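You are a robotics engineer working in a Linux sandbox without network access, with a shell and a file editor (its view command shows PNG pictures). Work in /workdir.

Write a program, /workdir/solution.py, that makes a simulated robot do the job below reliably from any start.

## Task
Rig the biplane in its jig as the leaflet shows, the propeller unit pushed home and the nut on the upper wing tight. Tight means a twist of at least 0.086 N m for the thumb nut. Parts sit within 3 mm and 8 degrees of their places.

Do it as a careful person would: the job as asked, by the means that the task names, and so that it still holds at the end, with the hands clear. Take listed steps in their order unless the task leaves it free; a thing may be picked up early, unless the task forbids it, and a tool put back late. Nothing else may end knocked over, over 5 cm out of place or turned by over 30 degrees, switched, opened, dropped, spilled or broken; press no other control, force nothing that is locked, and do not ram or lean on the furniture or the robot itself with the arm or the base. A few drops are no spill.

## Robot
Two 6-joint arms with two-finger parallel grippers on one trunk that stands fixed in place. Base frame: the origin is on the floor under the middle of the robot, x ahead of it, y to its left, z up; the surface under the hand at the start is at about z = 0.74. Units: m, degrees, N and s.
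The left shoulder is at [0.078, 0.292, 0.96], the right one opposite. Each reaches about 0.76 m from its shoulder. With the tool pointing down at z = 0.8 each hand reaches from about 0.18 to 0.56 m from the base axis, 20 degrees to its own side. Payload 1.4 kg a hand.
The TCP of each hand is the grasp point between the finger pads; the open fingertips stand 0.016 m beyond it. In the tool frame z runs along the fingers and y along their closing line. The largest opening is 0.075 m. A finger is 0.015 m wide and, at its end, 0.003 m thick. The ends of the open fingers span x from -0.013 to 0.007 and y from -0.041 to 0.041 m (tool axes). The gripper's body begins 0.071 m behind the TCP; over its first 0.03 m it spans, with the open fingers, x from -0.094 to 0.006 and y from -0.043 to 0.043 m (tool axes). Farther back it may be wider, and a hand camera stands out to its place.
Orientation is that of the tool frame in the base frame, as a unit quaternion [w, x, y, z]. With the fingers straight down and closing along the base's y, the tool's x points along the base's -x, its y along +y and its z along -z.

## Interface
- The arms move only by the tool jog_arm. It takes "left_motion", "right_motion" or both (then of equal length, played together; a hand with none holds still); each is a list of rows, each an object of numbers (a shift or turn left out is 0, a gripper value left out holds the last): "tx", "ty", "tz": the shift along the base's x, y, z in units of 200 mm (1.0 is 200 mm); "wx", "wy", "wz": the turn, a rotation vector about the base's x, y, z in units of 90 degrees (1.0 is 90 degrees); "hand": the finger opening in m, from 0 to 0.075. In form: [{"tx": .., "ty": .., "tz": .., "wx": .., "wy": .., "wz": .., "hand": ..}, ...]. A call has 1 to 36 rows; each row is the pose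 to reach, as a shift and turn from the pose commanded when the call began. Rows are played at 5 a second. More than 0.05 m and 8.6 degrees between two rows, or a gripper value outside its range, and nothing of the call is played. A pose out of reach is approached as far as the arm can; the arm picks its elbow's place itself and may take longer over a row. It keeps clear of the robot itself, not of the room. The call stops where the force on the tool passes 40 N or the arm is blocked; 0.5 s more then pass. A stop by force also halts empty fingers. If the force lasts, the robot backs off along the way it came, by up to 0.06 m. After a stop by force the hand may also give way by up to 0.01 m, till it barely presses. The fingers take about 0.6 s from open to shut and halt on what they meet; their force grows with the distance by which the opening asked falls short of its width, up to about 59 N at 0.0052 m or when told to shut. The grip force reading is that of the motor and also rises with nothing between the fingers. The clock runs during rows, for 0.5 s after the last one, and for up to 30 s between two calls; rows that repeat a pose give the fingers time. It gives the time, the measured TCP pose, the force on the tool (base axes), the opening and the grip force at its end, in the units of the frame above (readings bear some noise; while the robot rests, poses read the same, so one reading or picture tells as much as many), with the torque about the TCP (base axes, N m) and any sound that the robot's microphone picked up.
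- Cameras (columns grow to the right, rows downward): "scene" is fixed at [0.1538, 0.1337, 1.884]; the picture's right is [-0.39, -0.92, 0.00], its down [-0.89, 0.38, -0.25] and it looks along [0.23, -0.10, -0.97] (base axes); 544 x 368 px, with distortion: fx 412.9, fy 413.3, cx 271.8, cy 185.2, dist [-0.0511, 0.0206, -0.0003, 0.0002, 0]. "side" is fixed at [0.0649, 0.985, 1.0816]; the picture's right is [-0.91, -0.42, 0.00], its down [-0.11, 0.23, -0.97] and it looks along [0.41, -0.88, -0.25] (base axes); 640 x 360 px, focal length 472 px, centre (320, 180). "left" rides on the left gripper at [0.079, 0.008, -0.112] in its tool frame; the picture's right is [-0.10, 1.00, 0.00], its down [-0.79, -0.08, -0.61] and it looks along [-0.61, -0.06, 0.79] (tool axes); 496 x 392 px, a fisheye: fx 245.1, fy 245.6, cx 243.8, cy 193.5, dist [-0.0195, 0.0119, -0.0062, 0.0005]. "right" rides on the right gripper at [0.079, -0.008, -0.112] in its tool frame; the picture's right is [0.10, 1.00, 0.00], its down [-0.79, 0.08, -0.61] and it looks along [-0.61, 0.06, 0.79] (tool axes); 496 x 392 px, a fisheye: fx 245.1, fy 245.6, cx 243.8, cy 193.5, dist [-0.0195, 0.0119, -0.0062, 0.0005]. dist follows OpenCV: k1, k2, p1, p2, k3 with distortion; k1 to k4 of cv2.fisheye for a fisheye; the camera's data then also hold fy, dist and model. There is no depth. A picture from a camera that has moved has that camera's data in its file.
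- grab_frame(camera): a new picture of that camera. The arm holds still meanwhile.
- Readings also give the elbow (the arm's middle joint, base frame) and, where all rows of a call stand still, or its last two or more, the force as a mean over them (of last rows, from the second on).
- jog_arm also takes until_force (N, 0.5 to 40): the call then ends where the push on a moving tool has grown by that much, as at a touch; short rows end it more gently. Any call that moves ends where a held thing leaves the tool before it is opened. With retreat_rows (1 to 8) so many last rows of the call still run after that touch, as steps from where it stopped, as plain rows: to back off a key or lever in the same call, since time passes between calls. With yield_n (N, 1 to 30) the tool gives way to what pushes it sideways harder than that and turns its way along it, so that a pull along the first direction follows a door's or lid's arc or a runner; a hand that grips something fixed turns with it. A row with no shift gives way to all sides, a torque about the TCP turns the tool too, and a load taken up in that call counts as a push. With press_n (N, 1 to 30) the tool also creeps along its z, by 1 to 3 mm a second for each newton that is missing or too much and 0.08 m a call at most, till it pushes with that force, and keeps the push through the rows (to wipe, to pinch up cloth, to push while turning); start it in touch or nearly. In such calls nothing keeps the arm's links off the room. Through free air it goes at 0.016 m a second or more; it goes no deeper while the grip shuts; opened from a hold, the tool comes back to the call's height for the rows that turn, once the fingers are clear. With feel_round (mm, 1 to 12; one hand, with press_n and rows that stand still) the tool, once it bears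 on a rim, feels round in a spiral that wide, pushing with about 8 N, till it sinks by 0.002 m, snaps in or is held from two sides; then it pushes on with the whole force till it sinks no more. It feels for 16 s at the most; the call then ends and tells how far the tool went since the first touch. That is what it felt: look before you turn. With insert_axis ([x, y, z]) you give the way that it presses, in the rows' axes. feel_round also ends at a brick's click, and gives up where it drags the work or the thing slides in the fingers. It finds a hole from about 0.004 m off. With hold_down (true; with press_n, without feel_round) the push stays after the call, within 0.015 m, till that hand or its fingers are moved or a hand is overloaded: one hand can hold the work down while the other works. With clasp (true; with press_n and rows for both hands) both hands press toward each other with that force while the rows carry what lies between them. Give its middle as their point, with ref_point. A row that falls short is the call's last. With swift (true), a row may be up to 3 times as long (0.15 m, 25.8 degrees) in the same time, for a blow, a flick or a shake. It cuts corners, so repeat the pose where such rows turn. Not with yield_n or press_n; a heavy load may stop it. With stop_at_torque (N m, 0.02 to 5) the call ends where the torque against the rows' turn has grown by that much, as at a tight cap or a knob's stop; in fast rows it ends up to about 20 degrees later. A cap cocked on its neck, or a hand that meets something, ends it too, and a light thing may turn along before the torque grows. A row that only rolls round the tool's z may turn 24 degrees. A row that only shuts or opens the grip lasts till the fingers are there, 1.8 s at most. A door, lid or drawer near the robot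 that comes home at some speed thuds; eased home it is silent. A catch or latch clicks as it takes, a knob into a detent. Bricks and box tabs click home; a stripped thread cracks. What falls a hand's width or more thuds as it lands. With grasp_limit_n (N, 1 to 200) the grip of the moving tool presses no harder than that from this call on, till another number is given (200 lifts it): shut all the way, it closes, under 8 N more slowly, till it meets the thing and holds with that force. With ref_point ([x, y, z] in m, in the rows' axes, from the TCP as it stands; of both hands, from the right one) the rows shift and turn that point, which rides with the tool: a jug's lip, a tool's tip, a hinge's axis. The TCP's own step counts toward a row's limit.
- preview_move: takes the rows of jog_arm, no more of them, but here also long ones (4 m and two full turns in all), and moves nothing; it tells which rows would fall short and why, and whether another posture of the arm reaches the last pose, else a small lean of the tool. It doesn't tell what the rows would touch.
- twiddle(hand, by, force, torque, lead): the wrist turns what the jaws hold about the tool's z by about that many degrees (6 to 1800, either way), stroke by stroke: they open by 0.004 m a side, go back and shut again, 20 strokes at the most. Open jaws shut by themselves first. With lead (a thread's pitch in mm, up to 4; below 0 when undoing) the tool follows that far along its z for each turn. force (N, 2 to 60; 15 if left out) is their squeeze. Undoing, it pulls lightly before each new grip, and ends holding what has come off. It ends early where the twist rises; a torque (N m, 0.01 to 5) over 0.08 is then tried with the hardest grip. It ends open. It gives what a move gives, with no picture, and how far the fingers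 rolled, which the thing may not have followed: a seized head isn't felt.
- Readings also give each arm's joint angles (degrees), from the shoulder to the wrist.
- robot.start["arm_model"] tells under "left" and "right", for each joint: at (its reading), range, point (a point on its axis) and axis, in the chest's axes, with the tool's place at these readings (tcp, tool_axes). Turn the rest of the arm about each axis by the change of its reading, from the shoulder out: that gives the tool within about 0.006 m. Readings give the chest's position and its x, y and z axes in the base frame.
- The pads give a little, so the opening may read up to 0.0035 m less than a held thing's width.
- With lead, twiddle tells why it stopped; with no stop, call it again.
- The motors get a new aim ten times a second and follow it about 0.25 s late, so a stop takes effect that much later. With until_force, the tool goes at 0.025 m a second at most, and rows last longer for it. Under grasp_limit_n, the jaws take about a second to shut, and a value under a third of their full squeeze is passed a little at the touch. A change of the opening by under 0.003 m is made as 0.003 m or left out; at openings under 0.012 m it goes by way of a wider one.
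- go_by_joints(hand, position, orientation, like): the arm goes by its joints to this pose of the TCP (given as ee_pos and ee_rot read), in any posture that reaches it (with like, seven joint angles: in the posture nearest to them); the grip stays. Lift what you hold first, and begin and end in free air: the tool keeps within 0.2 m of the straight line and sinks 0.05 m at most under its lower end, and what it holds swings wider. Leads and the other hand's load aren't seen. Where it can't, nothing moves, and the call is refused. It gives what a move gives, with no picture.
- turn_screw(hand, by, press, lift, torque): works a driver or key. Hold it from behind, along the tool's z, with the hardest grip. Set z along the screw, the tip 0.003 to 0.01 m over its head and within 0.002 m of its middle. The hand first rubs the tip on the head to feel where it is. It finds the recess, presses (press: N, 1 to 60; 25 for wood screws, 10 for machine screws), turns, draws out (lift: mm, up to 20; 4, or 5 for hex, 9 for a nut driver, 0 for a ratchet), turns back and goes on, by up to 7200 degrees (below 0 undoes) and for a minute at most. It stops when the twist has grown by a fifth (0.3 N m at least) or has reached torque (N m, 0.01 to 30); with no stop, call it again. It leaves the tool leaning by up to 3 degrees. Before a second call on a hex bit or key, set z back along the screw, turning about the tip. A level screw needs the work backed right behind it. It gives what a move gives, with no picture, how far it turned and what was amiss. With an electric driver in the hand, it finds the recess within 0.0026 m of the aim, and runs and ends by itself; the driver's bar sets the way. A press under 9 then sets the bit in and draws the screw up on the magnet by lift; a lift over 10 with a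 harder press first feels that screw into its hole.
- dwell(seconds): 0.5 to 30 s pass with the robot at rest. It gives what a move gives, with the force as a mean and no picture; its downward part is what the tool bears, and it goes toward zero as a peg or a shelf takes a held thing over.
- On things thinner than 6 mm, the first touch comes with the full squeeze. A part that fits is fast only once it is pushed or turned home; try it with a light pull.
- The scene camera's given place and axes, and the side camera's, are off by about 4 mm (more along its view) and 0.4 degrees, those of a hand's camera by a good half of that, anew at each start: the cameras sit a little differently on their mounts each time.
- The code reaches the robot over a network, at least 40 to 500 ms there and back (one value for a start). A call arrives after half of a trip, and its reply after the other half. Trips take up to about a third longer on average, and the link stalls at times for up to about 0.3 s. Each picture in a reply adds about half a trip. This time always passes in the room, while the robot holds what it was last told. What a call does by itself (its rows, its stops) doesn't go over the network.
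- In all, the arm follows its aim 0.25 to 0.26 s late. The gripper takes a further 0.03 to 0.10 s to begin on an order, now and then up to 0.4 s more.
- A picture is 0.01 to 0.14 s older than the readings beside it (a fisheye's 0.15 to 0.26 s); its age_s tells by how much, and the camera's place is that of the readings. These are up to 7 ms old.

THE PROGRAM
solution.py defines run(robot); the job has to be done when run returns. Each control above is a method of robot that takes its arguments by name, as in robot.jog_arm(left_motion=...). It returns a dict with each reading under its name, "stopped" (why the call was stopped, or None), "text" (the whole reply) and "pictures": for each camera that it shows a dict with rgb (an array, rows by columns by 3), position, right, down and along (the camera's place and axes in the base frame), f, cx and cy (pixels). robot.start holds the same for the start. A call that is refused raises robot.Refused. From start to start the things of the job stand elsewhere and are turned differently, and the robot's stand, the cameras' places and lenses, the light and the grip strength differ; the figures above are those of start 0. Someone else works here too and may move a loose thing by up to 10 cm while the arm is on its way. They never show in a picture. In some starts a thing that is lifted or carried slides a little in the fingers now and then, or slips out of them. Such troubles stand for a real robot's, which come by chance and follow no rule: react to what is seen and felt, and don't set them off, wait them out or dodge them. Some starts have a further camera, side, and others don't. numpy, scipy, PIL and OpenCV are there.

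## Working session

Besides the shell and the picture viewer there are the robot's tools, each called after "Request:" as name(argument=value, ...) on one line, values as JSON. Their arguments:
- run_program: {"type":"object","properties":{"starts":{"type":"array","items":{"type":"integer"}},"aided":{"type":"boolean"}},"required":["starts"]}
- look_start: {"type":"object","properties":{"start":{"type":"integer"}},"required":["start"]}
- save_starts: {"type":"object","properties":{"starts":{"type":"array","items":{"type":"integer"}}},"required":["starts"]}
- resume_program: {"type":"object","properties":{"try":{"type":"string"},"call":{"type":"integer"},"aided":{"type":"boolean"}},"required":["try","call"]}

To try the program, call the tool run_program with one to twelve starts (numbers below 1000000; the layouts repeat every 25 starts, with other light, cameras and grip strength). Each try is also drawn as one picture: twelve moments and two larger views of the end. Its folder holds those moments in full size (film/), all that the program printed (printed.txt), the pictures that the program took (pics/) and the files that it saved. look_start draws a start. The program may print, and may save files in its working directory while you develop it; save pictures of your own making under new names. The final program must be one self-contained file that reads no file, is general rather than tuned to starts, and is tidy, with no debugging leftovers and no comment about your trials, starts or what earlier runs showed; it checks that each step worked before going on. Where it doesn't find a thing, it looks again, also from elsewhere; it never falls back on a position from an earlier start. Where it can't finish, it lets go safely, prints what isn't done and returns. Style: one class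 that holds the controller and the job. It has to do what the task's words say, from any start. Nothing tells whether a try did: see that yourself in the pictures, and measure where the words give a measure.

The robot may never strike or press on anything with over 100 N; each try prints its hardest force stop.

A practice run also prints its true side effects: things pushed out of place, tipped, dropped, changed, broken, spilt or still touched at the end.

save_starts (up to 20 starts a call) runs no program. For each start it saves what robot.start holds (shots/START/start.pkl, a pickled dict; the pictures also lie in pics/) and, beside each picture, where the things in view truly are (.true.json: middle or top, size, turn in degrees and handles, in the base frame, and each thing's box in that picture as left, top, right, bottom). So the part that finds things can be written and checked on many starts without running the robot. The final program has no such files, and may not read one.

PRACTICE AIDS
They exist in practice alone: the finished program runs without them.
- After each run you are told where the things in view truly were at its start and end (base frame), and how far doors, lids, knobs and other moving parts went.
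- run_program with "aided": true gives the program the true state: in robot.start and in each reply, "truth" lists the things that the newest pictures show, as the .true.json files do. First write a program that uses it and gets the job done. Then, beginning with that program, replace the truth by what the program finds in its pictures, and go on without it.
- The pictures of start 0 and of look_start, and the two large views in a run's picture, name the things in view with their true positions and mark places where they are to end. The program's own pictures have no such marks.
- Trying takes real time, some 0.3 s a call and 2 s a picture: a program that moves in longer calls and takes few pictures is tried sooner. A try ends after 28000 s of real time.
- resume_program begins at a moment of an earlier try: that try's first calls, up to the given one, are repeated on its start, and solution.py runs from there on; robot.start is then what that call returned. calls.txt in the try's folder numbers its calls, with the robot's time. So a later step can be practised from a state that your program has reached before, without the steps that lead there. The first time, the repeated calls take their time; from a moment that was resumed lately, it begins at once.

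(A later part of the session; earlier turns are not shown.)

```bash
cd /workdir && cat src/g_hold.py
```

```text
    # ---- fine moves

    def slide(self, hand, goal, pace=0.3):
        """Takes the tool to a pose in a straight line."""
        start = self.where(hand + " tool")
        way = difference(goal, start)
        shares = np.linspace(0, 1, int(norm(way[:3]) / 0.01) + 2)[1:]
        path = self.reach(hand, shifted(np.tile(start, (len(shares), 1, 1)), shares[:, None] * way))
        return self.glide(hand, np.clip(path, JOINT_LOW, JOINT_HIGH), pace)

    def nudge(self, hand, step):
        """Moves joints a little, each by a short pulse beyond its friction, and learns how strong that has to be."""
        arm, ways = self.arms[hand], np.sign(step)
        before, side = arm.q, ((ways > 0).astype(int), np.arange(6))
        self.send(hand, [before + ways * arm.pulses[side] + step / PULSE_GAIN, before + step + arm.bias])
        moved = (arm.q - before) * ways
        change = 0.4 * (np.abs(step) - moved) / PULSE_GAIN + 0.15 * DEG * (moved < 0.04 * DEG)
        arm.pulses[side] = np.clip(arm.pulses[side] + np.abs(ways) * change, 0.5 * PULSE, 1.7 * PULSE)

    def correct(self, hand, goal, weights, tolerance, joints=range(6)):
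        """Nudges the joints that promise most, unless the tool is at a pose already.  The weights rate a motion about the origin."""
        arm, frames = self.arms[hand], self.frames(hand)
        miss = weights @ lever(-frames[6, :3, 3]) @ difference(goal, frames[6])
        if norm(miss) < tolerance:
            return True
        slopes, choices = weights @ screws(frames), []
        sizes = (slopes**2).sum(0)
        for used in np.array(list(itertools.product(*((0, 1) if j in joints else (0,) for j in range(6))))[1:]):
            part = slopes * used
            step = np.linalg.solve(part.T @ part + np.diag(0.03 * sizes + 1e-7), part.T @ miss)
            choices.append((norm(miss - slopes @ step)**2 + sizes @ (used * SCATTER**2 + 0.03 * step**2), step))
        step = min(choices, key=lambda choice: choice[0])[1]
        if np.abs(step).max() > 0.9 * DEG or step[1]:
            self.glide(hand, [arm.q + step], 0.3)
        else:
            self.nudge(hand, step)
        return False

    def settle(self, hand, goal, tolerance):
        """Takes the tool to a pose in a straight line and corrects what is left."""
        self.slide(hand, goal)
        weights = np.diag([1, 1, 1, 0.03, 0.03, 0.03]) @ lever(goal[:3, 3])
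        return any(self.correct(hand, goal, weights, tolerance) for _ in range(5))

    # ---- choosing grips

    def grips(self, name, u):
        """Ways to hold a part, made from numbers between -1 and 1: the tool's poses in the part's frame, and what speaks against them."""
        sites = PARTS[name].sites
        centre, spread, yaw, count, width, slant, cost, roll = (np.array(column, float)[pick(u[:, 0], len(sites))] for column in zip(*sites))
        centre, depth, tilt = (centre + u[:, 1:4] * spread) * MM, 4.5 + 8.5 * u[:, 4], u[:, 5] * slant
        aligned = turned(Z, (yaw + 360 * pick(u[:, 6], count) / count) * DEG) @ turned(X, roll * DEG) @ turned(Y, np.pi * (1 + 0.8 * u[:, 7]))
        turn, axis = turned(Y, tilt * DEG) @ aligned, aligned[:, :3, 1]
        tool = pose(centre) @ turn @ pose(np.c_[2 - 0.15 * depth + 3 * u[:, 8], 0 * depth, -depth] * MM)
        tip = depth + np.abs((turn[:, :3, 2] * axis).sum(1)) * width / 2
        cost = cost + 0.5 * (u[:, 1:4]**2 * (spread > 0)).sum(1) + (tilt / 9)**2 + (np.maximum(tip - 7, 0) / 4)**2 + 0.5 * u[:, 8]**2
        return Bag(tool=tool, centre=centre, axis=axis, width=width * MM, cost=np.where(tip < 13.5, cost, np.inf))

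    def graspable(self, name, grips):
        """Which grips touch their part with the pads alone, with the jaws shut on it or open."""
        good = np.ones(len(grips.tool), bool)
        for piece in self.pieces:
            margin = 0.3 * piece.shape.spacing
            for extra in (margin + 0.8 * MM, 0.009)[:1 + abs(piece.jaw)] if piece.link == 6 else ():
                places = grips.tool[good] @ pose(np.multiply.outer(piece.jaw * (grips.width[good] / 2 + extra), Y))
                good[good] = ~touches(self.shapes[name], apply(places, piece.shape.skin), margin).any(1)
        return good

    def may_do(self, tools, widths, hands, terrain):
        """A quick test of poses of the tool: which are in reach of their hands and keep the gripper's corners off the terrain."""
        good = tools[:, 2, 2] < 0.3
        for piece in (piece for piece in self.pieces if piece.link == 6):
            corners = piece.shape.corners + np.multiply.outer(piece.jaw * (widths[good, None] / 2 + 0.008), Y)
            points = corners @ tools[good, :3, :3].swapaxes(1, 2) + tools[good, None, :3, 3]
            good[good] = (points[..., 2] > height_at(terrain, points) - 0.5 * MM).all(1)
        for h, hand in enumerate(HANDS):
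            k = good & (hands == h)
            good[k] = (joint_room(self.reach(hand, tools[k])) > 0) & (self.arms[hand].load is None)
        return good

    def rate(self, hand, tools, widths, end):
        """What speaks against having the tool at these poses at one end of a carry; 100 or more where it can't be done."""
        q, backed, risen = (self.reach(hand, t) for t in (tools, tools @ pose(-0.03 * Z), pose(end.rise) @ tools))
        room, widths = np.minimum(joint_room(q), np.minimum(joint_room(backed), joint_room(risen)) + 2 * DEG), np.minimum(widths + 0.016, OPEN)
        cost, free = (np.clip(12 - room / DEG, 0, 14) / 7)**2 + 1.5 * (1 + tools[:, 2, 2]) + 3, room > 2 * DEG
        free[free] = self.fits(hand, q[free], end.terrain, 1 * MM, widths[free], False, 0.5 * MM)
        free[free] = self.fits(hand, backed[free], end.terrain, 2.5 * MM, widths[free], False)
        cost += 100 * ~free
        for margin, floor in ((3 * MM, 1.7 * MM), (6 * MM, 3 * MM)):
            free[free] = self.fits(hand, q[free], end.terrain, margin, widths[free], False, floor)
            cost -= 1.5 * free
        return cost

    def carries(self, name, start, end):
        """Searches, for each pair of poses at the two ends of a carry, the best hand and grip; all found, the best first."""
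        shape, (axis, count, flips), pairs = self.shapes[name], PARTS[name].symmetry, max(len(start.places), len(end.places))
        u, found = self.rng.uniform(-1, 1, (25000, 19)), None
        for spread in (0.3, 0.2, 0.15, 0.1, 0.06, 0):
            c = self.grips(name, u)
            c.u, c.hand, c.pair, c.twin = u, pick(u[:, 9], 2), pick(u[:, 10], pairs), turned(axis, 2 * np.pi * pick(u[:, 11], count) / count)
            if flips:
                flipped = turned(X, np.pi * pick(u[:, 12], 2) * (abs(self.where(name)[2, 2]) < 0.9))
                c.twin = pose(shape.middle) @ c.twin @ flipped @ pose(-shape.middle)
            for key, side, first in (("start", start, 13), ("end", end, 16)):
                places, tilt = side.places[c.pair % len(side.places)] @ (c.twin if key == "end" else np.eye(4)), c.u[:, first:first + 3]
                askew = shifted(places @ pose(c.centre), np.c_[0 * tilt, tilt**3 * side.slack * DEG]) @ pose(-c.centre)
                if key == "end":
                    askew[:, 2, 3] += apply(places, shape.corners)[..., 2].min(1) - apply(askew, shape.corners)[..., 2].min(1)
                vars(c)[key], c.cost = askew, c.cost + 3 * (tilt**6).sum(1) * (side.slack > 0)
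                c = subset(c, np.isfinite(c.cost) & self.may_do(askew @ c.tool, c.width, c.hand, side.terrain))
            c = subset(c, slice(1000))
            c = subset(c, self.graspable(name, c))
            for h, hand in enumerate(HANDS):
                k = c.hand == h
                c.cost[k] += self.rate(hand, c.start[k] @ c.tool[k], c.width[k], start) + self.rate(hand, c.end[k] @ c.tool[k], c.width[k], end)
            found = c if found is None else Bag(**{key: np.concatenate([value, vars(found)[key]]) for key, value in vars(c).items()})
            found = subset(found, np.argsort(found.cost))
            if (found.cost < 2).sum() > 15 * np.sqrt(pairs):
                break
            u = self.rng.uniform(-1, 1, (6000 if (found.cost < 100).any() else 50000, 19))
            if len(found.cost):
                elite = found.u[np.argsort(found.cost + self.rng.uniform(0, 20 * spread, len(found.cost)))[:80]]
                mutants = np.clip(self.rng.choice(elite, 5000) + spread * self.rng.normal(size=(5000, 19)) * self.rng.random((5000, 1)) * 1.5, -1, 1)
                u[:5000] = np.where(self.rng.random(mutants.shape) < 0.05 + 0.5 * (np.arange(19) == 10), u[:5000], mutants)
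        return subset(found, found.cost < 100)

    def stopovers(self, name, terrain):
        """Places where a part can wait for another grip: upright or, if it isn't upright now, also on its sides."""
        part = PARTS[name]
        sides = [up for up in part.ups if np.dot(up, part.ups[0]) < 0.5 and self.where(name)[2, :3] @ part.ups[0] < 0.5]
        if part.holder == "tray" and self.where(name)[2, 2] > 0.5:
            sockets = [strut for strut in ("left strut", "right strut") if strut not in self.fitted and strut != name]
            return np.array([self.seat_of(strut) for strut in sockets]).reshape(-1, 4, 4)
        return np.concatenate([self.spots(name, terrain, up)[:60 // (1 + len(sides))] for up in part.ups[:1] + sides])

    def spots(self, name, terrain, up):
        """Free places on the bench or the rack where a part can lie with some side up."""
        n, shape, standing = 4000, self.shapes[name], upright(up)
        points = apply(standing, shape.skin)
        feet = points[points[:, 2] < points[:, 2].min() + 1.2 * MM]
        spots = self.rng.uniform((-0.14, -0.45, 0), (0.2, 0.3, 0), (n, 3)) - points[:, 2].min() * Z
        places = self.where("jig") @ pose(spots, self.rng.uniform(-np.pi, np.pi, (n, 1)) * Z)
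        soles, level = apply(places, feet), self.where("bench")[2, 3]
        around = np.stack([height_at(terrain, soles + 0.007 * step) for step in (X, -X, Y, -Y)], -1) - level
        on_bench = apply(inverse(self.where("bench")), soles)[..., 0].min(1) > self.shapes["bench"].corners[:, 0].min() + 0.014
        good = on_bench & (np.ptp(around, axis=2).max(1) < 1.5 * MM) & (around.min((1, 2)) > -2 * MM) & (around.max((1, 2)) < 6.5 * MM)
        places, lift = places[good], around[good].max((1, 2))
        places[:, 2, 3] += lift
        body = apply(places, points)
        clear = (np.maximum(body[..., 2] - 2 * MM, (level + lift + 1.5 * MM)[:, None]) > height_at(terrain, body, 0.014)).all(1)
        places = (places[clear] @ standing)[:60]
        if PARTS[name].holder == "rack":
            racked = self.where("rack") @ pose(self.rng.uniform((-8, -14, 14.8), (170, 14, 14.8), (200, 3)) * MM, self.rng.normal(size=(200, 1)) * 5 * DEG * Z)
            body = apply(racked, shape.skin)
            places = np.concatenate([racked[(height_at(terrain, body, 0.01) < body[..., 2] + 1.5 * MM).all(1)][:30], places[:10]])
        return places

    def seat_of(self, name):
        on = SEATS[name].on
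        return (self.where(on) if on in self.fitted + ["jig"] else self.seat_of(on)) @ pose(SEATS[name].at)

    def in_the_way(self, name, of):
        """Whether a part lies where another is to go."""
        points, there = apply(self.where(name), self.shapes[name].skin), apply(self.seat_of(of), self.shapes[of].skin)
        gaps, nearest = cKDTree(there[:, :2]).query(points[:, :2])
        return ((gaps < 0.03) & (points[:, 2] > there[nearest, 2] - 0.022)).any()

    def plan(self, name, early=False):
        """Chooses a carry that takes a part to its seat or else to a spot from where that can be done.

        Early, it reckons with the parts that are to be fitted before this one."""
        part, seat, goal = PARTS[name], SEATS[name], self.seat_of(name)
        first = [other for other in list(PARTS)[:list(PARTS).index(name)] if other not in self.fitted and early]
        seated = [(self.shapes[other], self.seat_of(other)) for other in first]
        now, later = self.terrain(name), self.terrain(name, *first, extra=seated)

        def end(places, terrain, slack=part.slack, rise=0.025 * Z):
            return Bag(places=places.reshape(-1, 4, 4), terrain=terrain, slack=slack, rise=rise)

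        last, choices = end(goal, later, seat.slack, -goal[:3, :3] @ seat.way * (seat.depth + 0.012)), []
        if not any(self.in_the_way(name, other) for other in first):
            direct = self.carries(name, end(self.where(name), later), last)
            choices += [Bag(**vars(subset(direct, 0)), total=direct.cost[0], spot=False)] if len(direct.cost) else []
        spots = self.stopovers(name, self.terrain(name, extra=seated)) if not choices or choices[0].total > 7 else []
        if len(spots):
            onward = 40 + 3 * norm(rotvec(spots @ inverse(goal)))
            ups = self.carries(name, end(spots, later), last)
            np.minimum.at(onward, ups.pair, ups.cost)
            good = np.flatnonzero(onward < onward.min() + 4)
            downs = self.carries(name, end(self.where(name), now), end(spots[good], now))
            if not len(downs.cost):
                good, downs = np.arange(len(spots)), self.carries(name, end(self.where(name), now), end(spots, now))
            totals = 0.6 * downs.cost + onward[good[downs.pair]] + 2
            choices += [Bag(**vars(subset(downs, totals.argmin())), total=totals.min(), spot=True)] if len(totals) else []
        return min(choices, key=lambda choice: choice.total, default=None)

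    # ---- holding

    def take(self, name, carry):
        """Grips a part and lifts it.  Gives whether it is in the hand."""
        hand = HANDS[carry.hand]
        arm, grip = self.arms[hand], inverse(self.where(name)) @ carry.start @ carry.tool
        opening = min(carry.width + 0.016, OPEN)
        if not self.travel(hand, self.reach(hand, self.where(name) @ grip @ pose(-0.03 * Z)), opening):
            return False
        for back, tolerance in ((0.016, 2 * MM), (0, 1.2 * MM)):
            if not self.sees(self.look(hand), name):
                self.withdraw(hand)
                return False
            self.settle(hand, self.where(name) @ grip @ pose(-back * Z), tolerance)
        self.look(hand)
        self.send(hand, [arm.command] * 7, 0, grasp_limit_n=SQUEEZE)
        if not max(carry.width - 0.006, 0.0003) < arm.width < carry.width + 0.004:
            self.withdraw(hand, opening)
            self.loosen(name, six(3, 5))
            return False
        tool = self.where(hand + " tool")
        held = inverse(tool) @ self.where(name)
        centre, askew = apply(held, carry.centre), np.cross(held[:3, :3] @ carry.axis, carry.tool[:3, :3].T @ carry.axis)
        end = inverse(self.where("jig") if carry.spot else self.seat_of(name)) @ carry.end @ inverse(carry.twin)
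        arm.load, arm.grip = name, Bag(width=arm.width, open=opening, end=end, tries=2 * carry.spot)
        self.put(name, tool @ pose(centre * (X + Z), askew) @ pose(-centre) @ held @ inverse(carry.twin), six(1, 2), hand + " tool")
< truncated lines 224-225 >
...look(hand)
        return True

    def withdraw(self, hand, opening=None):
        """Opens the jaws, if asked to, and draws the hand back along its fingers."""
        if opening:
            self.send(hand, [self.arms[hand].q + self.arms[hand].bias] * 3, opening)
        self.slide(hand, self.where(hand + " tool") @ pose(-0.03 * Z))

    def tool_for(self, hand, place):
        """The pose of the tool that has the part which it holds at a pose."""
        return place @ inverse(self.where(self.arms[hand].load)) @ self.where(hand + " tool")

    def let_go(self, hand, sigmas):
        """Opens the jaws and draws back from the part, which may settle by so much."""
        arm = self.arms[hand]
        name, arm.load = arm.load, None
        self.put(name, self.where(name), sigmas)
        self.withdraw(hand, arm.grip.open)

    def put_down(self, hand):
        """Stands the part in a hand on the spot that was planned for it.  Gives whether it could get there."""
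        name, place = self.arms[hand].load, self.where("jig") @ self.arms[hand].grip.end
        if not self.allows(hand, place) or not self.travel(hand, self.reach(hand, pose(0.025 * Z) @ self.tool_for(hand, place))):
            return False
        self.look(hand)
        self.settle(hand, self.tool_for(hand, pose(0.5 * MM * Z) @ place), 1.5 * MM)
        self.let_go(hand, six(2, 2 + PARTS[name].slack / 3))
        self.look(hand)
        return True

    def allows(self, hand, places, margin=0):
        """Whether a hand, as it now holds its part, can bring it to one pose or to each of many and let go there."""
        arm, tools = self.arms[hand], self.tool_for(hand, places).reshape(-1, 4, 4)
        good = joint_room(self.reach(hand, pose(0.02 * Z) @ tools)) > 0
        good[good] = self.fits(hand, self.reach(hand, tools[good]), self.terrain(), margin - 1 * MM, arm.width + 0.008, False, margin - 1 * MM)
        return good

    def set_aside(self, hand):
        """Lays the part in a hand on a free spot, as nearly level as its grip allows."""
        n, name = 3000, self.arms[hand].load
        shape, spots = self.shapes[name], self.spots(name, self.terrain(), PARTS[name].ups[0])
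        if len(spots) and self.clear(hand):
            spots, tilts = self.rng.choice(spots, n), unit(self.rng.normal(size=(n, 3)) * (X + Y)) * np.linspace(0, 1.15, n)[:, None]**2
            places = shifted(spots @ pose(shape.middle), np.c_[0 * tilts, tilts]) @ pose(-shape.middle)
            places[:, 2, 3] += apply(spots, shape.corners)[..., 2].min(1) - apply(places, shape.corners)[..., 2].min(1)
            for place in places[self.allows(hand, places, 2.5 * MM)][:4]:
                self.arms[hand].grip.end = inverse(self.where("jig")) @ place
                if self.put_down(hand):
                    return
        raise RuntimeError(f"there is no room to put the {name} down")

    # ---- pushing

    def levers(self, hand, point, way):
        """How far a point that rides with a hand goes some way with each joint."""
        return way @ (lever(point) @ screws(self.frames(hand)))[:3]

    def relax(self, hand):
        self.send(hand, [self.arms[hand].q + self.arms[hand].bias])

    def swing(self, hand, point, drop, force):
        """Lowers a point by the shoulder alone till it has sunk so far or is met with a force."""
        arm = self.arms[hand]
        start, levers, lead = arm.q, self.levers(hand, point, -Z), arm.band[1]
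        while levers @ (arm.q - start) < drop and start[1] + lead - arm.q[1] < arm.band[1] + 0.8 * DEG + force * levers[1] / STIFFNESS[1]:
            if not self.send(hand, [start + arm.bias + np.eye(6)[1] * (lead + step * DEG) for step in (0.1, 0.2, 0.3, 0.3)]):
                break
            lead += 0.3 * DEG
            log("  swing lead %.2f" % (lead / DEG), (arm.q - start) / DEG, "sunk %.2f" % (levers @ (arm.q - start) / MM))

    def push(self, hand, point, force, shake=0):
        """Pushes at a point with a force, while the turret and the wrist tremble if asked to, and keeps pushing."""
        arm, levers = self.arms[hand], self.levers(hand, point, unit(force))
        goal = arm.q + arm.bias + norm(force) * levers / STIFFNESS + np.eye(6)[1] * arm.band * -unit(force)[2]
        beats = np.sign(np.sin(np.outer(np.arange(24) + 0.5, [np.pi, 0, 0, np.pi / 2, np.pi, np.pi / 3])))
        trembles = shake * beats * PULSE * np.minimum(np.linspace(0.8, 2.5, 24), 1.3)[:, None]
        self.send(hand, list(np.linspace(arm.command, goal, 5)[1:]) + list(goal + trembles)[:24 * (shake > 0)] + [goal])

    def guard(self, hand, name):
        """Holds shut fingers just over the plane, so that it can't tip when a part is pushed in, with their camera on the seat."""
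        n, seat, other, terrain = 40000, SEATS[name], OTHER[hand], self.terrain()
        pivot, patches = seat.seesaw[0], self.rng.choice(seat.seesaw[1:].reshape(-1, 2, 3), n)
        spots, leans = self.rng.uniform(patches[:, 0], patches[:, 1]), np.c_[self.rng.uniform(-75, 75, (n, 2)), np.zeros(n)] * DEG
        tools = pose(turn=leans) @ turned(Z, self.rng.uniform(-np.pi, np.pi, n)) @ turned(Y, np.pi)
        tips = apply(tools, FINGERTIP)
        tools[:, :3, 3] = spots - tips[np.arange(n), tips[..., 2].argmin(1)] + 1.3 * MM * Z
        places = self.where(seat.on) @ tools
        q, above, high = (self.reach(hand, pose(lift * Z) @ places) for lift in (0, 0.003, 0.025))
        k = np.flatnonzero((np.minimum(joint_room(q), joint_room(high)) > 5 * DEG) & (norm(leans) < 78 * DEG))
        k = k[self.fits(hand, above[k], terrain, 5 * MM, 0, floor=2 * MM)]
        for postures, other_q in ((q, None), (high, None), (q, self.reach(other, self.aim(other, 0)))):
            k = k[self.apart(hand, postures[k], 0.018, other_q, 0)]
        outward = unit((seat.at - pivot) * (X + Y))
        ratios = (seat.at - pivot) @ outward / ((pivot - spots[k]) @ outward)
        twists = screws(self.frames(hand, q[k]))
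        levers = twists[:, 2] + np.cross(twists[:, 3:].swapaxes(1, 2), apply(self.where(seat.on), spots[k])[:, None])[..., 2]
        gives = ratios * (1.3 * MM + 4 * ratios * (levers**2 / STIFFNESS).sum(1))
        firm = np.argsort(gives * self.rng.uniform(1, 2.5, len(k)))[:40]
        costs = self.doubts_from(hand, q[k[firm]], self.mouth(name), [name], seat.on) + 0.12 * gives[firm]
        log("guard", len(k), np.sort(costs)[:3] / MM, gives[firm][np.argsort(costs)][:3] / MM)
        best = next((i for i in k[firm][np.argsort(costs)][:4] if self.travel(hand, high[i], 0)), None)
        if best is None:
            return False
        for lift in (0.008, 0):
            self.look(hand)
            self.settle(hand, pose(lift * Z) @ self.where(seat.on) @ tools[best], 1.2 * MM + lift)
        log("guarding at", spots[best] / MM, "lean", leans[best] / DEG, mmdeg(difference(self.where(hand + " tool"), self.where(seat.on) @ tools[best])))
        return True

    def press(self, name, spot, force):
        """Pushes a part home with shut fingertips on a spot of it.  Gives whether they could get there."""
        n, terrain, way = 4000, self.terrain(), SEATS[name].way
        leans = np.c_[self.rng.uniform(-35, 35, (n, 2)), np.zeros(n)] * DEG
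        tools = pose(spot) @ inverse(upright(way)) @ pose(turn=leans) @ turned(Z, self.rng.uniform(-np.pi, np.pi, n)) @ pose(-FINGERTIP.mean(0))
        for hand in (hand for hand in self.nearer(self.middle(name)) if not self.arms[hand].load):
            q, near, far = (self.reach(hand, self.where(name) @ pose(-back * way) @ tools) for back in (0, 0.008, 0.025))
            k = np.flatnonzero(np.minimum(joint_room(q), joint_room(far)) > 8 * DEG)
            k = k[self.fits(hand, near[k], terrain, 2 * MM, 0) & self.fits(hand, far[k], terrain, 8 * MM, 0)]
            k = k[np.argsort(norm(leans[k]))][:3]
            best = next((i for i in k if self.clear(hand) and self.travel(hand, far[i], 0)), None)
            if best is None:
                continue
            log("press", hand, leans[best] / DEG, q[best] / DEG)
            for back in (0.012, 0.003):
                self.look(hand)
                self.settle(hand, self.where(name) @ pose(-back * way) @ tools[best], 0.4 * MM + 0.15 * back)
            self.slide(hand, self.seat_of(name) @ pose(1 * MM * way) @ tools[best])
            self.push(hand, apply(self.where(name), spot), force * self.seat_of(name)[:3, :3] @ unit(way - 0.1 * Z))
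            self.relax(hand)
            self.slide(hand, self.seat_of(name) @ pose(-0.025 * way) @ tools[best])
            self.put(name, self.seat_of(name), six(1.5, 2))
            return True
        return False

    def lift(self, hand):
        self.slide(hand, pose(0.025 * Z) @ self.where(hand + " tool"))

    # ---- fitting

    def aim(self, hand, lift):
        """The pose of the tool that has the part which it holds so far before its seat, as that was while at rest."""
        arm = self.arms[hand]
        return self.tool_for(hand, self.where("jig") @ arm.grip.seat @ pose(-lift * SEATS[arm.load].way) @ arm.grip.end)

    def note_seat(self, hand):
        self.arms[hand].grip.seat = inverse(self.where("jig")) @ self.seat_of(self.arms[hand].load)

    def mouth(self, name):
        seat = SEATS[name]
        return apply(self.seat_of(name), seat.keys.mean(0) - seat.depth * seat.way)

    def gaps(self, name):
        """How far each of a part's key points is from its place, in the seat's axes."""
        return apply(inverse(self.seat_of(name)) @ self.where(name), SEATS[name].keys) - SEATS[name].keys

    def height(self, name):
        return -self.gaps(name).mean(0) @ SEATS[name].way

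    def is_within(self, name, height):
        """Whether a part is in line with its seat and at most so far short of it."""
        gaps, way = self.gaps(name), SEATS[name].way
        return norm(np.cross(gaps, way)).max() < 2 * MM and -1.5 * MM < self.height(name) < height

    def is_home(self, name, slack=1 * MM):
        """Whether a part is as far in its seat as it goes when let go, give or take a slack."""
        seat, tilt = SEATS[name], norm(self.seat_of(name)[:3, 2] - self.where(name)[:3, 2])
        if name == "nut":
            return norm(self.gaps(name)[0, :2]) < 1 * MM + slack and self.height(name) < seat.rest + slack and tilt < 12 * DEG
        return self.is_within(name, seat.rest + slack) and (-self.gaps(name) @ seat.way).max() < seat.rest + 1.4 * slack and tilt < 6.5 * DEG

    def is_level(self):
        """Whether the plane rests in its jig."""
        return all(self.is_home(name) for name in itertools.takewhile(self.fitted.__contains__, PLANE))

    def look_twice(self, hand):
        return [self.look(hand), self.look(OTHER[hand])]

    def entry(self, hand):
        """How the tool moves about the origin when the part in it goes one unit toward its seat by the fewest joints."""
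        name, twists = self.arms[hand].load, screws(self.frames(hand))
        way, moves = self.seat_of(name)[:3, :3] @ SEATS[name].way, lever(self.mouth(name)) @ twists
        if SEATS[name].way[2]:
            return twists[:, 1] / (way @ moves[:3, 1])
        return twists[:, [0, 3]] @ np.linalg.solve(moves[:2, [0, 3]], way[:2])

    def line_up(self, hand, tolerance):
        """Nudges a part, under both cameras, to where its entry leads into its seat's mouth."""
        name = self.arms[hand].load
        seat = SEATS[name]
        for attempt in range(24):
            self.look_twice(hand)
            if not self.is_level():
                return False
            self.note_seat(hand)
            way, keys = self.seat_of(name)[:3, :3] @ seat.way, apply(self.where(name), seat.keys)
            moves, entry, tool = np.array([lever(key)[:3] for key in keys]), self.entry(hand), self.where(hand + " tool")
            aside = np.vstack((np.eye(3) - np.outer(way, way)) @ moves) / np.sqrt(len(keys))
            weights = np.vstack([aside, 0.012 * np.eye(6)[3:]]) @ (np.eye(6) - np.outer(entry, way @ moves.mean(0)))
            goal, hover = self.aim(hand, seat.depth), self.height(name) - seat.depth
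            self.show(name, "miss %.2f" % (norm(weights @ lever(-tool[:3, 3]) @ difference(goal, tool)) / MM))
            if not 1 * MM < hover < 7 * MM:
                self.slide(hand, shifted(goal, lever(goal[:3, 3]) @ entry * -3.5 * MM))
            elif self.correct(hand, goal, weights, tolerance * (1 + attempt / 12), (0, 2, 3, 4, 5)):
                return True
        return False

    def watch(self, hand, name):
        """Brings a hand's camera to where it sees a part meet its seat."""
        return any(self.view(hand, self.mouth(name), [name], reference=SEATS[name].on, distances=(far, far + 0.1)) for far in (0.12, 0.22, 0.32))

    def edge_on(self, hand, height):
        """Nudges the part in a hand along its entry till it is only so far short of its seat."""
        name = self.arms[hand].load
        weights = np.diag([1, 1, 0, 0, 0, 0]) @ lever(self.mouth(name))
        for _ in range(int((self.height(name) - height) / (1.5 * MM)) + 2):
            if self.height(name) > height:
                self.correct(hand, self.aim(hand, max(self.height(name) - 2 * MM, height - 0.5 * MM)), weights, 0, (0, 3))
                self.show(name, "edging")

    def work_in(self, hand, force):
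        """Shakes the part in a hand while pushing it toward its seat."""
        name = self.arms[hand].load
        self.push(hand, apply(self.where(name), SEATS[name].keys.mean(0)), force * self.seat_of(name)[:3, :3] @ SEATS[name].way, 1)
        self.relax(hand)
        self.look_twice(hand)
        self.show(name, "shaken")

    def insert(self, hand):
        """Takes the part in a hand into its seat.  Gives whether it is in far enough to be let go."""
        name = self.arms[hand].load
        seat = SEATS[name]
        inside = seat.depth - 2 * MM
        for attempt in range(6):
            if attempt:
                self.slide(hand, self.aim(hand, seat.depth + 0.007))
            if not self.line_up(hand, seat.play):
                continue
            if seat.way[2]:
                self.swing(hand, self.mouth(name), self.height(name) - inside + 0.5 * MM, 1)
            else:
                self.edge_on(hand, inside - 0.5 * MM)
            self.relax(hand)
            self.look_twice(hand)
            self.show(name, "swung")
            if not self.is_within(name, inside):
                self.work_in(hand, 1.5)
            if self.is_within(name, inside):
                break
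        else:
            return False
        self.checkpoint("entered " + name)
        for force in (0, 2, 3, 4):
            if self.is_within(name, seat.rest):
                break
            if force and self.is_level():
                self.work_in(hand, force)
            self.slide(hand, pose(-0.7 * MM * Z) @ self.aim(hand, 0))
            self.look_twice(hand)
            self.show(name, "lowered")
        return self.is_within(name, inside)
```

```bash
cd /workdir && cat src/h_job.py src/g_nut.py
```

```text
    # ---- taking stock

    def lay_out(self, origin):
        """Expects the fixtures and the parts in their holders as they belong round a jig at this pose."""
        for name, (_, place, shift, turn) in FIXTURES.items():
            self.put(name, origin @ pose(np.array(place) * MM), six((shift, shift, 0.1), (0.02, 0.02, turn)))
        for name, part in PARTS.items():
            if part.holder:
                self.put(name, self.where(part.holder) @ pose(np.array(part.home) * MM), six((5, 5, 0.3), (1, 1, 2)))

    def find_bench(self):
        """Finds the bench and its fixtures in the scene camera's picture."""
        shot, cell = self.shoot("scene"), 0.004
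        floor = np.stack(np.meshgrid(np.arange(0, 1.1, cell), np.arange(-1, 1, cell), [TABLE], indexing="ij"), -1)[:, :, 0]
        pixels = project(shot.lens, apply(inverse(self.where("scene")), floor)).astype(np.float32)
        above = chroma(tone(cv2.remap(shot.image, pixels, None, cv2.INTER_LINEAR, borderMode=cv2.BORDER_REPLICATE))).astype(np.float32)
        patch = np.stack(np.meshgrid(np.arange(-0.2, 0.2, cell), np.arange(-0.52, 0.54, cell), [0], indexing="ij"), -1)[:, :, 0]
        results = []
        for turn in np.arange(-20, 21, 2) * DEG:
            self.lay_out(turned(Z, turn))
            hit = cast(self.bodies()[0][:len(self.present)], pose((0, 0, 6)), unit(patch.reshape(-1, 3) - 6 * Z))
            colours = np.where(np.isnan(hit.colour), PAINTS["birch"], hit.colour).reshape(patch.shape)
            _, merit, _, (j, i) = cv2.minMaxLoc(cv2.matchTemplate(above, chroma(tone(colours)).astype(np.float32), cv2.TM_CCOEFF_NORMED))
            results.append((merit, turn, floor[i, j] - patch[0, 0]))
        _, turn, place = max(results, key=lambda result: result[0])
        self.lay_out(pose(place, turn * Z))
        self.balance(shot)
        self.forget("leaflet")
        for name in sorted(self.present, key=lambda name: name != "bench"):
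            self.fit(shot, [name], 0.3)
        self.balance(shot)
        self.find_leaflet(shot)
        gauge = self.slopes("jig")[[0, 1, 5]]
        gain = self.covariance @ gauge.T @ np.linalg.inv(gauge @ self.covariance @ gauge.T)
        self.covariance = self.covariance - 0.9999 * gain @ gauge @ self.covariance
        return shot

    def find_leaflet(self, shot):
        """Finds the leaflet, which stands somewhere behind the jig, by the bench that it hides."""
        self.forget("leaflet")
        hit = self.render(shot, 3)
        usable = (hit.body == self.present.index("bench")) & ~hit.vague
        hidden = np.where(mismatch(hit.seen, tone(hit.colour)) > 1.5, 1.0, -1.0) * usable
        places = self.where("jig") @ pose(self.rng.uniform((0.18, -0.25, 0), (0.33, 0.25, 0), (3000, 3)), self.rng.normal(size=(3000, 1)) * 3 * DEG * Z)
        outlines = project(shot.lens, apply(inverse(self.where("scene")) @ places, self.shapes["leaflet"].corners)) / 3
        merits = []
        for corners in outlines:
            covered = cv2.fillConvexPoly(np.zeros(hit.grid, np.float32), cv2.convexHull(np.int32(16 * corners)), 1, shift=4)
            merits.append(covered.ravel() @ hidden)
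        self.put("leaflet", places[np.argmax(merits)], six((6, 6, 0.1), (0.3, 0.3, 2)))
        self.fit(shot, ["leaflet"])

    def take_stock(self):
        """Finds all things and learns the arms' errors from a few views of the fixtures."""
        for hand in HANDS:
            self.resume(hand, PARKED * [np.sign(self.arms[hand].base[1, 3]), 1, 1, 1, 1, 1])
        shot = self.find_bench()
        for name, part in PARTS.items():
            if not part.holder:
                self.search(shot, name)
                self.unsure.add(name)
        for hand in HANDS:
            self.find_fingers(self.look(hand))
        for hand, fixtures in (("left", ("jig", "rack", "jig", "rack")), ("right", ("jig", "tray", "stand", "tray"))):
            for name, far in zip(fixtures, (0.32, 0.28, 0.24, 0.22)):
                if self.view(hand, self.middle(name), [name, hand + " tool"], distances=(far, far + 0.06)):
                    self.look(hand)
            self.park(hand)
        self.surveyed = True

    # ---- the job

    def nearer(self, point):
        """The hands, the one first whose shoulder is nearer to a point."""
        return sorted(HANDS, key=lambda hand: norm(self.arms[hand].base[:3, 3] - point))

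    def inspect(self, name):
        """Has a close look at where a part is believed to be.  Gives whether it is there."""
        for _ in range(3):
            target = self.middle(name)
            hand = next((hand for hand in self.nearer(target) if self.clear(hand) and self.view(hand, target, [name], distances=(0.15, 0.28))), None)
            if hand is None:
                return self.sees(self.look("scene"), name)
            shot = self.look(hand)
            if not self.sees(shot, name):
                if not self.search(shot, name, target):
                    return False
            elif self.doubt(name) < 1.5 * MM:
                return True
        return self.sees(self.look(hand), name)

    def find(self, name):
        """Makes sure where a loose part lies, looking all over the bench if need be."""
        if name in self.present and self.inspect(name):
            return
        self.forget(name)
        for hand in HANDS:
            self.park(hand)
        if self.search(self.look("scene"), name) and self.inspect(name):
            return
        for y, x in itertools.product((0, -0.2, 0.2, -0.38, 0.38), (-0.06, 0.16)):
            self.forget(name)
            target = apply(self.where("jig"), (x, y, 0))
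            hand = self.nearer(target)[0]
            if self.clear(hand) and self.view(hand, target, [hand + " tool"], distances=(0.25, 0.35)):
                if self.search(self.look(hand), name) and self.inspect(name):
                    return
        raise RuntimeError(f"the {name} wasn't found")

    def fetch(self, name):
        """Gets a part into a hand with a grip that suits its seat, by way of other places if need be.  Gives the hand."""
        for _ in range(7):
            self.find(name)
            carry = self.plan(name)
            if carry is None and not any(self.held()):
                break
            if carry is None:
                self.set_aside(next(hand for hand in HANDS if self.arms[hand].load))
                continue
            hand = HANDS[carry.hand]
            if self.clear(hand) and self.take(name, carry) and not carry.spot:
                return hand
            if self.arms[hand].load and not (carry.spot and self.put_down(hand)):
                self.set_aside(hand)
        raise RuntimeError(f"the {name} couldn't be gripped")

    def fit_in(self, hand):
        """Takes the part in a hand into its seat, with the other hand's help, and lets go."""
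        arm, other = self.arms[hand], OTHER[hand]
        name, seat = arm.load, SEATS[arm.load]
        arm.grip.tries += 1
        self.note_seat(hand)
        if not (self.allows(hand, self.seat_of(name) @ arm.grip.end) and self.clear(hand)
                and self.travel(hand, self.reach(hand, self.aim(hand, seat.depth + 0.012)))):
            raise RuntimeError(f"there is no way to the seat of the {name}")
        self.look(hand)
        self.watch(other, name)
        if not any([self.sees(shot, name) for shot in self.look_twice(hand)]):
            raise RuntimeError(f"the {name} can't be made out in the hand")
        guarding = seat.seesaw is not None and not self.arms[other].load and self.guard(other, name)
        self.checkpoint("ready " + name)
        if self.insert(hand):
            self.checkpoint("inserted " + name)
            self.let_go(hand, six(1, 1.5))
        else:
            self.slide(hand, self.aim(hand, seat.depth + 0.015))
        if guarding:
            self.lift(other)
        if arm.load:
            raise RuntimeError(f"the {name} didn't go in")

    def mount(self, name):
        """Fits a part and checks that it is home."""
        hand = next((hand for hand in HANDS if self.arms[hand].load == name), None) or self.fetch(name)
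        self.fit_in(hand)
        self.fitted.append(name)
        if not self.confirm(name, self.look_twice(hand)):
            raise RuntimeError(f"the {name} isn't home")
        self.unsure.discard(name)
        if name == "propeller":
            self.push_home()
        self.checkpoint("fitted " + name)

    def confirm(self, name, shots):
        """Whether some pictures or a closer look show a fitted part at home.  If not, it counts as loose again."""
        self.show(name, "confirm " + name)
        home = any(self.sees(shot, name) for shot in shots) and self.is_home(name) or self.inspect(name) and self.is_home(name, 1.5 * MM)
        if home:
            self.put(name, self.where(name), six(0.2, 0.3), SEATS[name].on)
        else:
            self.show(name, "DISPLACED " + name)
            self.fitted.remove(name)
            self.put(name, self.where(name), six(1, 1.5))
        return home

    def push_home(self):
        """Presses on the propeller's spinner till the cowling is at the nose."""
        for _ in range(3):
            if self.press("propeller", SPINNER, 15) and self.inspect("propeller") and self.is_within("propeller", 1.3 * MM):
                return
            self.show("propeller", "pressed")
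        if not self.is_within("propeller", 2 * MM):
            raise RuntimeError("the propeller isn't pushed home")

    def make_room(self):
        """Looks up the parts whose places are in doubt, and moves those that would be in the way later on, or out of reach."""
        for name in [name for name in PARTS if name in self.unsure and name not in self.fitted + self.held()]:
            for _ in range(4):
                self.find(name)
                carry = None if PARTS[name].holder else self.plan(name, early=True)
                if carry is None or not carry.spot:
                    break
                hand = HANDS[carry.hand]
                if self.clear(hand):
                    self.take(name, carry)
                if self.arms[hand].load and not self.put_down(hand):
                    self.set_aside(hand)
            self.unsure.discard(name)

    def review(self):
        """Checks those fitted parts that could still be put right.  Gives whether all are home."""
        for hand in HANDS:
            if not self.park(hand):
                self.lift(hand)
        shots = [self.look(hand) for hand in HANDS if self.clear(hand) and self.view(hand, self.mouth("pylon"), self.fitted, distances=(0.22, 0.32))]
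        count = len(self.fitted)
        for name in reversed(PARTS):
            if name in self.fitted and LOCKS.get(name) not in self.fitted:
                self.confirm(name, shots)
        return len(self.fitted) == count

    def carry_on(self, upset):
        """Does what is left of the job, after a check of the plane if something has gone wrong."""
        if not self.surveyed:
            self.take_stock()
            self.checkpoint("stock")
        if upset and self.fitted:
            self.review()
        for hand, arm in self.arms.items():
            if arm.load and arm.grip.tries > 1:
                self.set_aside(hand)
        for name in PARTS:
            if name not in self.fitted:
                self.make_room()
                self.mount(name)
        if not self.tight:
            self.tighten()
            self.checkpoint("tight")
        if not self.review():
            raise RuntimeError("a part has left its place")
        if not self.is_within("propeller", 1.3 * MM):
            self.push_home()

    def work(self):
        """Does the job, going on after mishaps, and leaves the hands empty and clear."""
        troubles = []
        while len(troubles) < 14 and not (troubles and troubles.count(troubles[-1]) > 4):
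            try:
                self.carry_on(bool(troubles))
                break
            except (RuntimeError, ValueError, self.robot.Refused) as trouble:
                log("TROUBLE", trouble if isinstance(trouble, RuntimeError) else traceback.format_exc())
                self.checkpoint("trouble")
                troubles.append(str(trouble))
        else:
            print("Not done:", ", ".join([f"{name} not fitted" for name in PARTS if name not in self.fitted] + ["nut not tight"] * (not self.tight) + troubles[-1:]))
        for hand in HANDS:
            self.put_away(hand)

    def put_away(self, hand):
        """Empties a hand and takes it clear of the work."""
        with contextlib.suppress(RuntimeError, ValueError, self.robot.Refused):
            if self.arms[hand].load:
                self.set_aside(hand)
        with contextlib.suppress(RuntimeError, ValueError, self.robot.Refused):
            if not self.park(hand):
                self.lift(hand)
                self.park(hand)


def run(robot):
    Rigger(robot).work()

    # ---- the nut

    def stroke(self, hand, tool, posture):
        """Postures that turn the tool clockwise round the stud, to both sides of a pose, by the turret and the wrist alone;
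        the other joints stay as in a given posture.  Gives them and how far they make the tool tilt or rise."""
        seat, used = self.seat_of("nut"), [0, 3, 4, 5]
        about = lever(apply(seat, NUT_GRIP))
        goals, weights = seat @ turned(Z, np.linspace(0.5, -0.5, 9) * STROKE) @ tool, np.diag([1, 1, 0.1, 0.005, 0.005, 0.03]) @ about
        path = self.reach(hand, goals)
        path[:, 3] += (path[:, 1:3] - posture[1:3]).sum(1)
        path[:, 1:3] = posture[1:3]
        for _ in range(4):
            frames = self.frames(hand, path)
            misses = np.array([lever(-place[:3, 3]) @ difference(goal, place) for goal, place in zip(goals, frames[:, 6])])
            path[:, used] += (np.linalg.pinv((weights @ screws(frames))[..., used]) @ (misses @ weights.T)[..., None])[..., 0]
        return path, norm(misses @ about.T * [1, 1, 1, 0.03, 0.03, 0.03]).max()

    def stance(self):
        """Chooses a hand and its pose, relative to the nut's seat, at the middle of the turning strokes."""
        seat, terrain, choices = self.seat_of("nut"), self.terrain("nut"), []
        for hand, lean, side in itertools.product(HANDS, np.arange(10, 50, 4) * DEG, np.arange(-30, 31, 15) * DEG):
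            x, y, _ = -apply(inverse(seat), self.arms[hand].base[:3, 3])
            beyond = (NUT_GRIP[2] + THREAD - 2.5 * MM - 8 * MM * np.sin(lean)) / np.cos(lean)
            tool = pose(NUT_GRIP) @ turned(Z, np.arctan2(y, x) + side) @ turned(Y, np.pi - lean) @ pose((1 * MM, 0, beyond - 16 * MM))
            q = self.reach(hand, seat @ turned(Z, np.array([-0.35, 0, 0.35]) * STROKE) @ tool)
            if joint_room(q).min() > 2 * DEG:
                path, wobble = self.stroke(hand, tool, q.mean(0))
                if joint_room(path).min() > 4 * DEG and self.fits(hand, path, terrain, 4 * MM, NUT_OPENING, False, 0.5 * MM).all():
                    choices.append((wobble + 0.1 * MM * max(12 - joint_room(q).min() / DEG, 0), hand, tool, q.mean(0)))
        if not choices:
            raise RuntimeError("the nut is out of reach")
        return min(choices, key=lambda choice: choice[0])[1:]

    def turn_nut(self, hand, tool, squeeze, steps):
        """Gives the nut a stroke or its first steps.  The fingers slip before the thread is harmed.  Gives the twist met."""
        arm = self.arms[hand]
        self.loosen("nut", six(0.3, 0.5))
        self.look(hand)
        seat = self.seat_of("nut")
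        for _ in range(6):
            path = self.stroke(hand, tool, arm.q)[0][:steps + 1]
            goal = self.frames(hand, path[0])[6]
            goal[2, 3] = (seat @ tool)[2, 3]
            if self.correct(hand, goal, np.diag([1, 1, 0.55, 0, 0, 0]) @ lever(apply(seat, NUT_GRIP)), 1.3 * MM, (0, 2, 3, 4)):
                break
        self.send(hand, [arm.command] * 6, 0, grasp_limit_n=squeeze)
        held = arm.width > 0.016 and self.glide(hand, path[1:], learn=False) and arm.width > 0.016
        twist = (STIFFNESS * (path[-1] - arm.q)) @ (path[-1] - path[-2]) / (STROKE / 8)
        log("stroke %d twist %.3f" % (squeeze, twist), "width %.1f" % (arm.width / MM), "nut", self.gaps("nut")[0] / MM, "tip", apply(inverse(seat) @ self.where(hand + " tool"), FINGERTIP.mean(0)) / MM)
        self.send(hand, [arm.q + arm.bias] * 2, NUT_OPENING)
        if not held:
            self.lift(hand)
            raise RuntimeError("the fingers lost the nut")
        self.glide(hand, path[-2::-1])
        return twist

    def tighten(self):
        """Runs the nut down its stud till it resists, and then gives it a short, firm stroke."""
        hand, tool, posture = self.stance()
        log("stance", hand, posture / DEG)
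        if not self.clear(hand) or not self.travel(hand, self.reach(hand, pose(0.03 * Z) @ self.frames(hand, self.stroke(hand, tool, posture)[0][0])[6]), NUT_OPENING):
            raise RuntimeError("there is no way to the nut")
        self.look(hand)
        self.settle(hand, self.frames(hand, self.stroke(hand, tool, posture)[0][0])[6], 1.2 * MM)
        self.checkpoint("stance")
        snug = False
        for count in range(45):
            twist = self.turn_nut(hand, tool, 24 + count // 10, 3) if snug else self.turn_nut(hand, tool, 16 + count // 10, 8)
            self.tight = snug and twist > 0.13 and self.height("nut") < 1.8 * MM - THREAD
            if self.tight:
                break
            snug = twist > 0.085
        self.lift(hand)
        if not self.tight:
            raise RuntimeError("the nut isn't tight")
```

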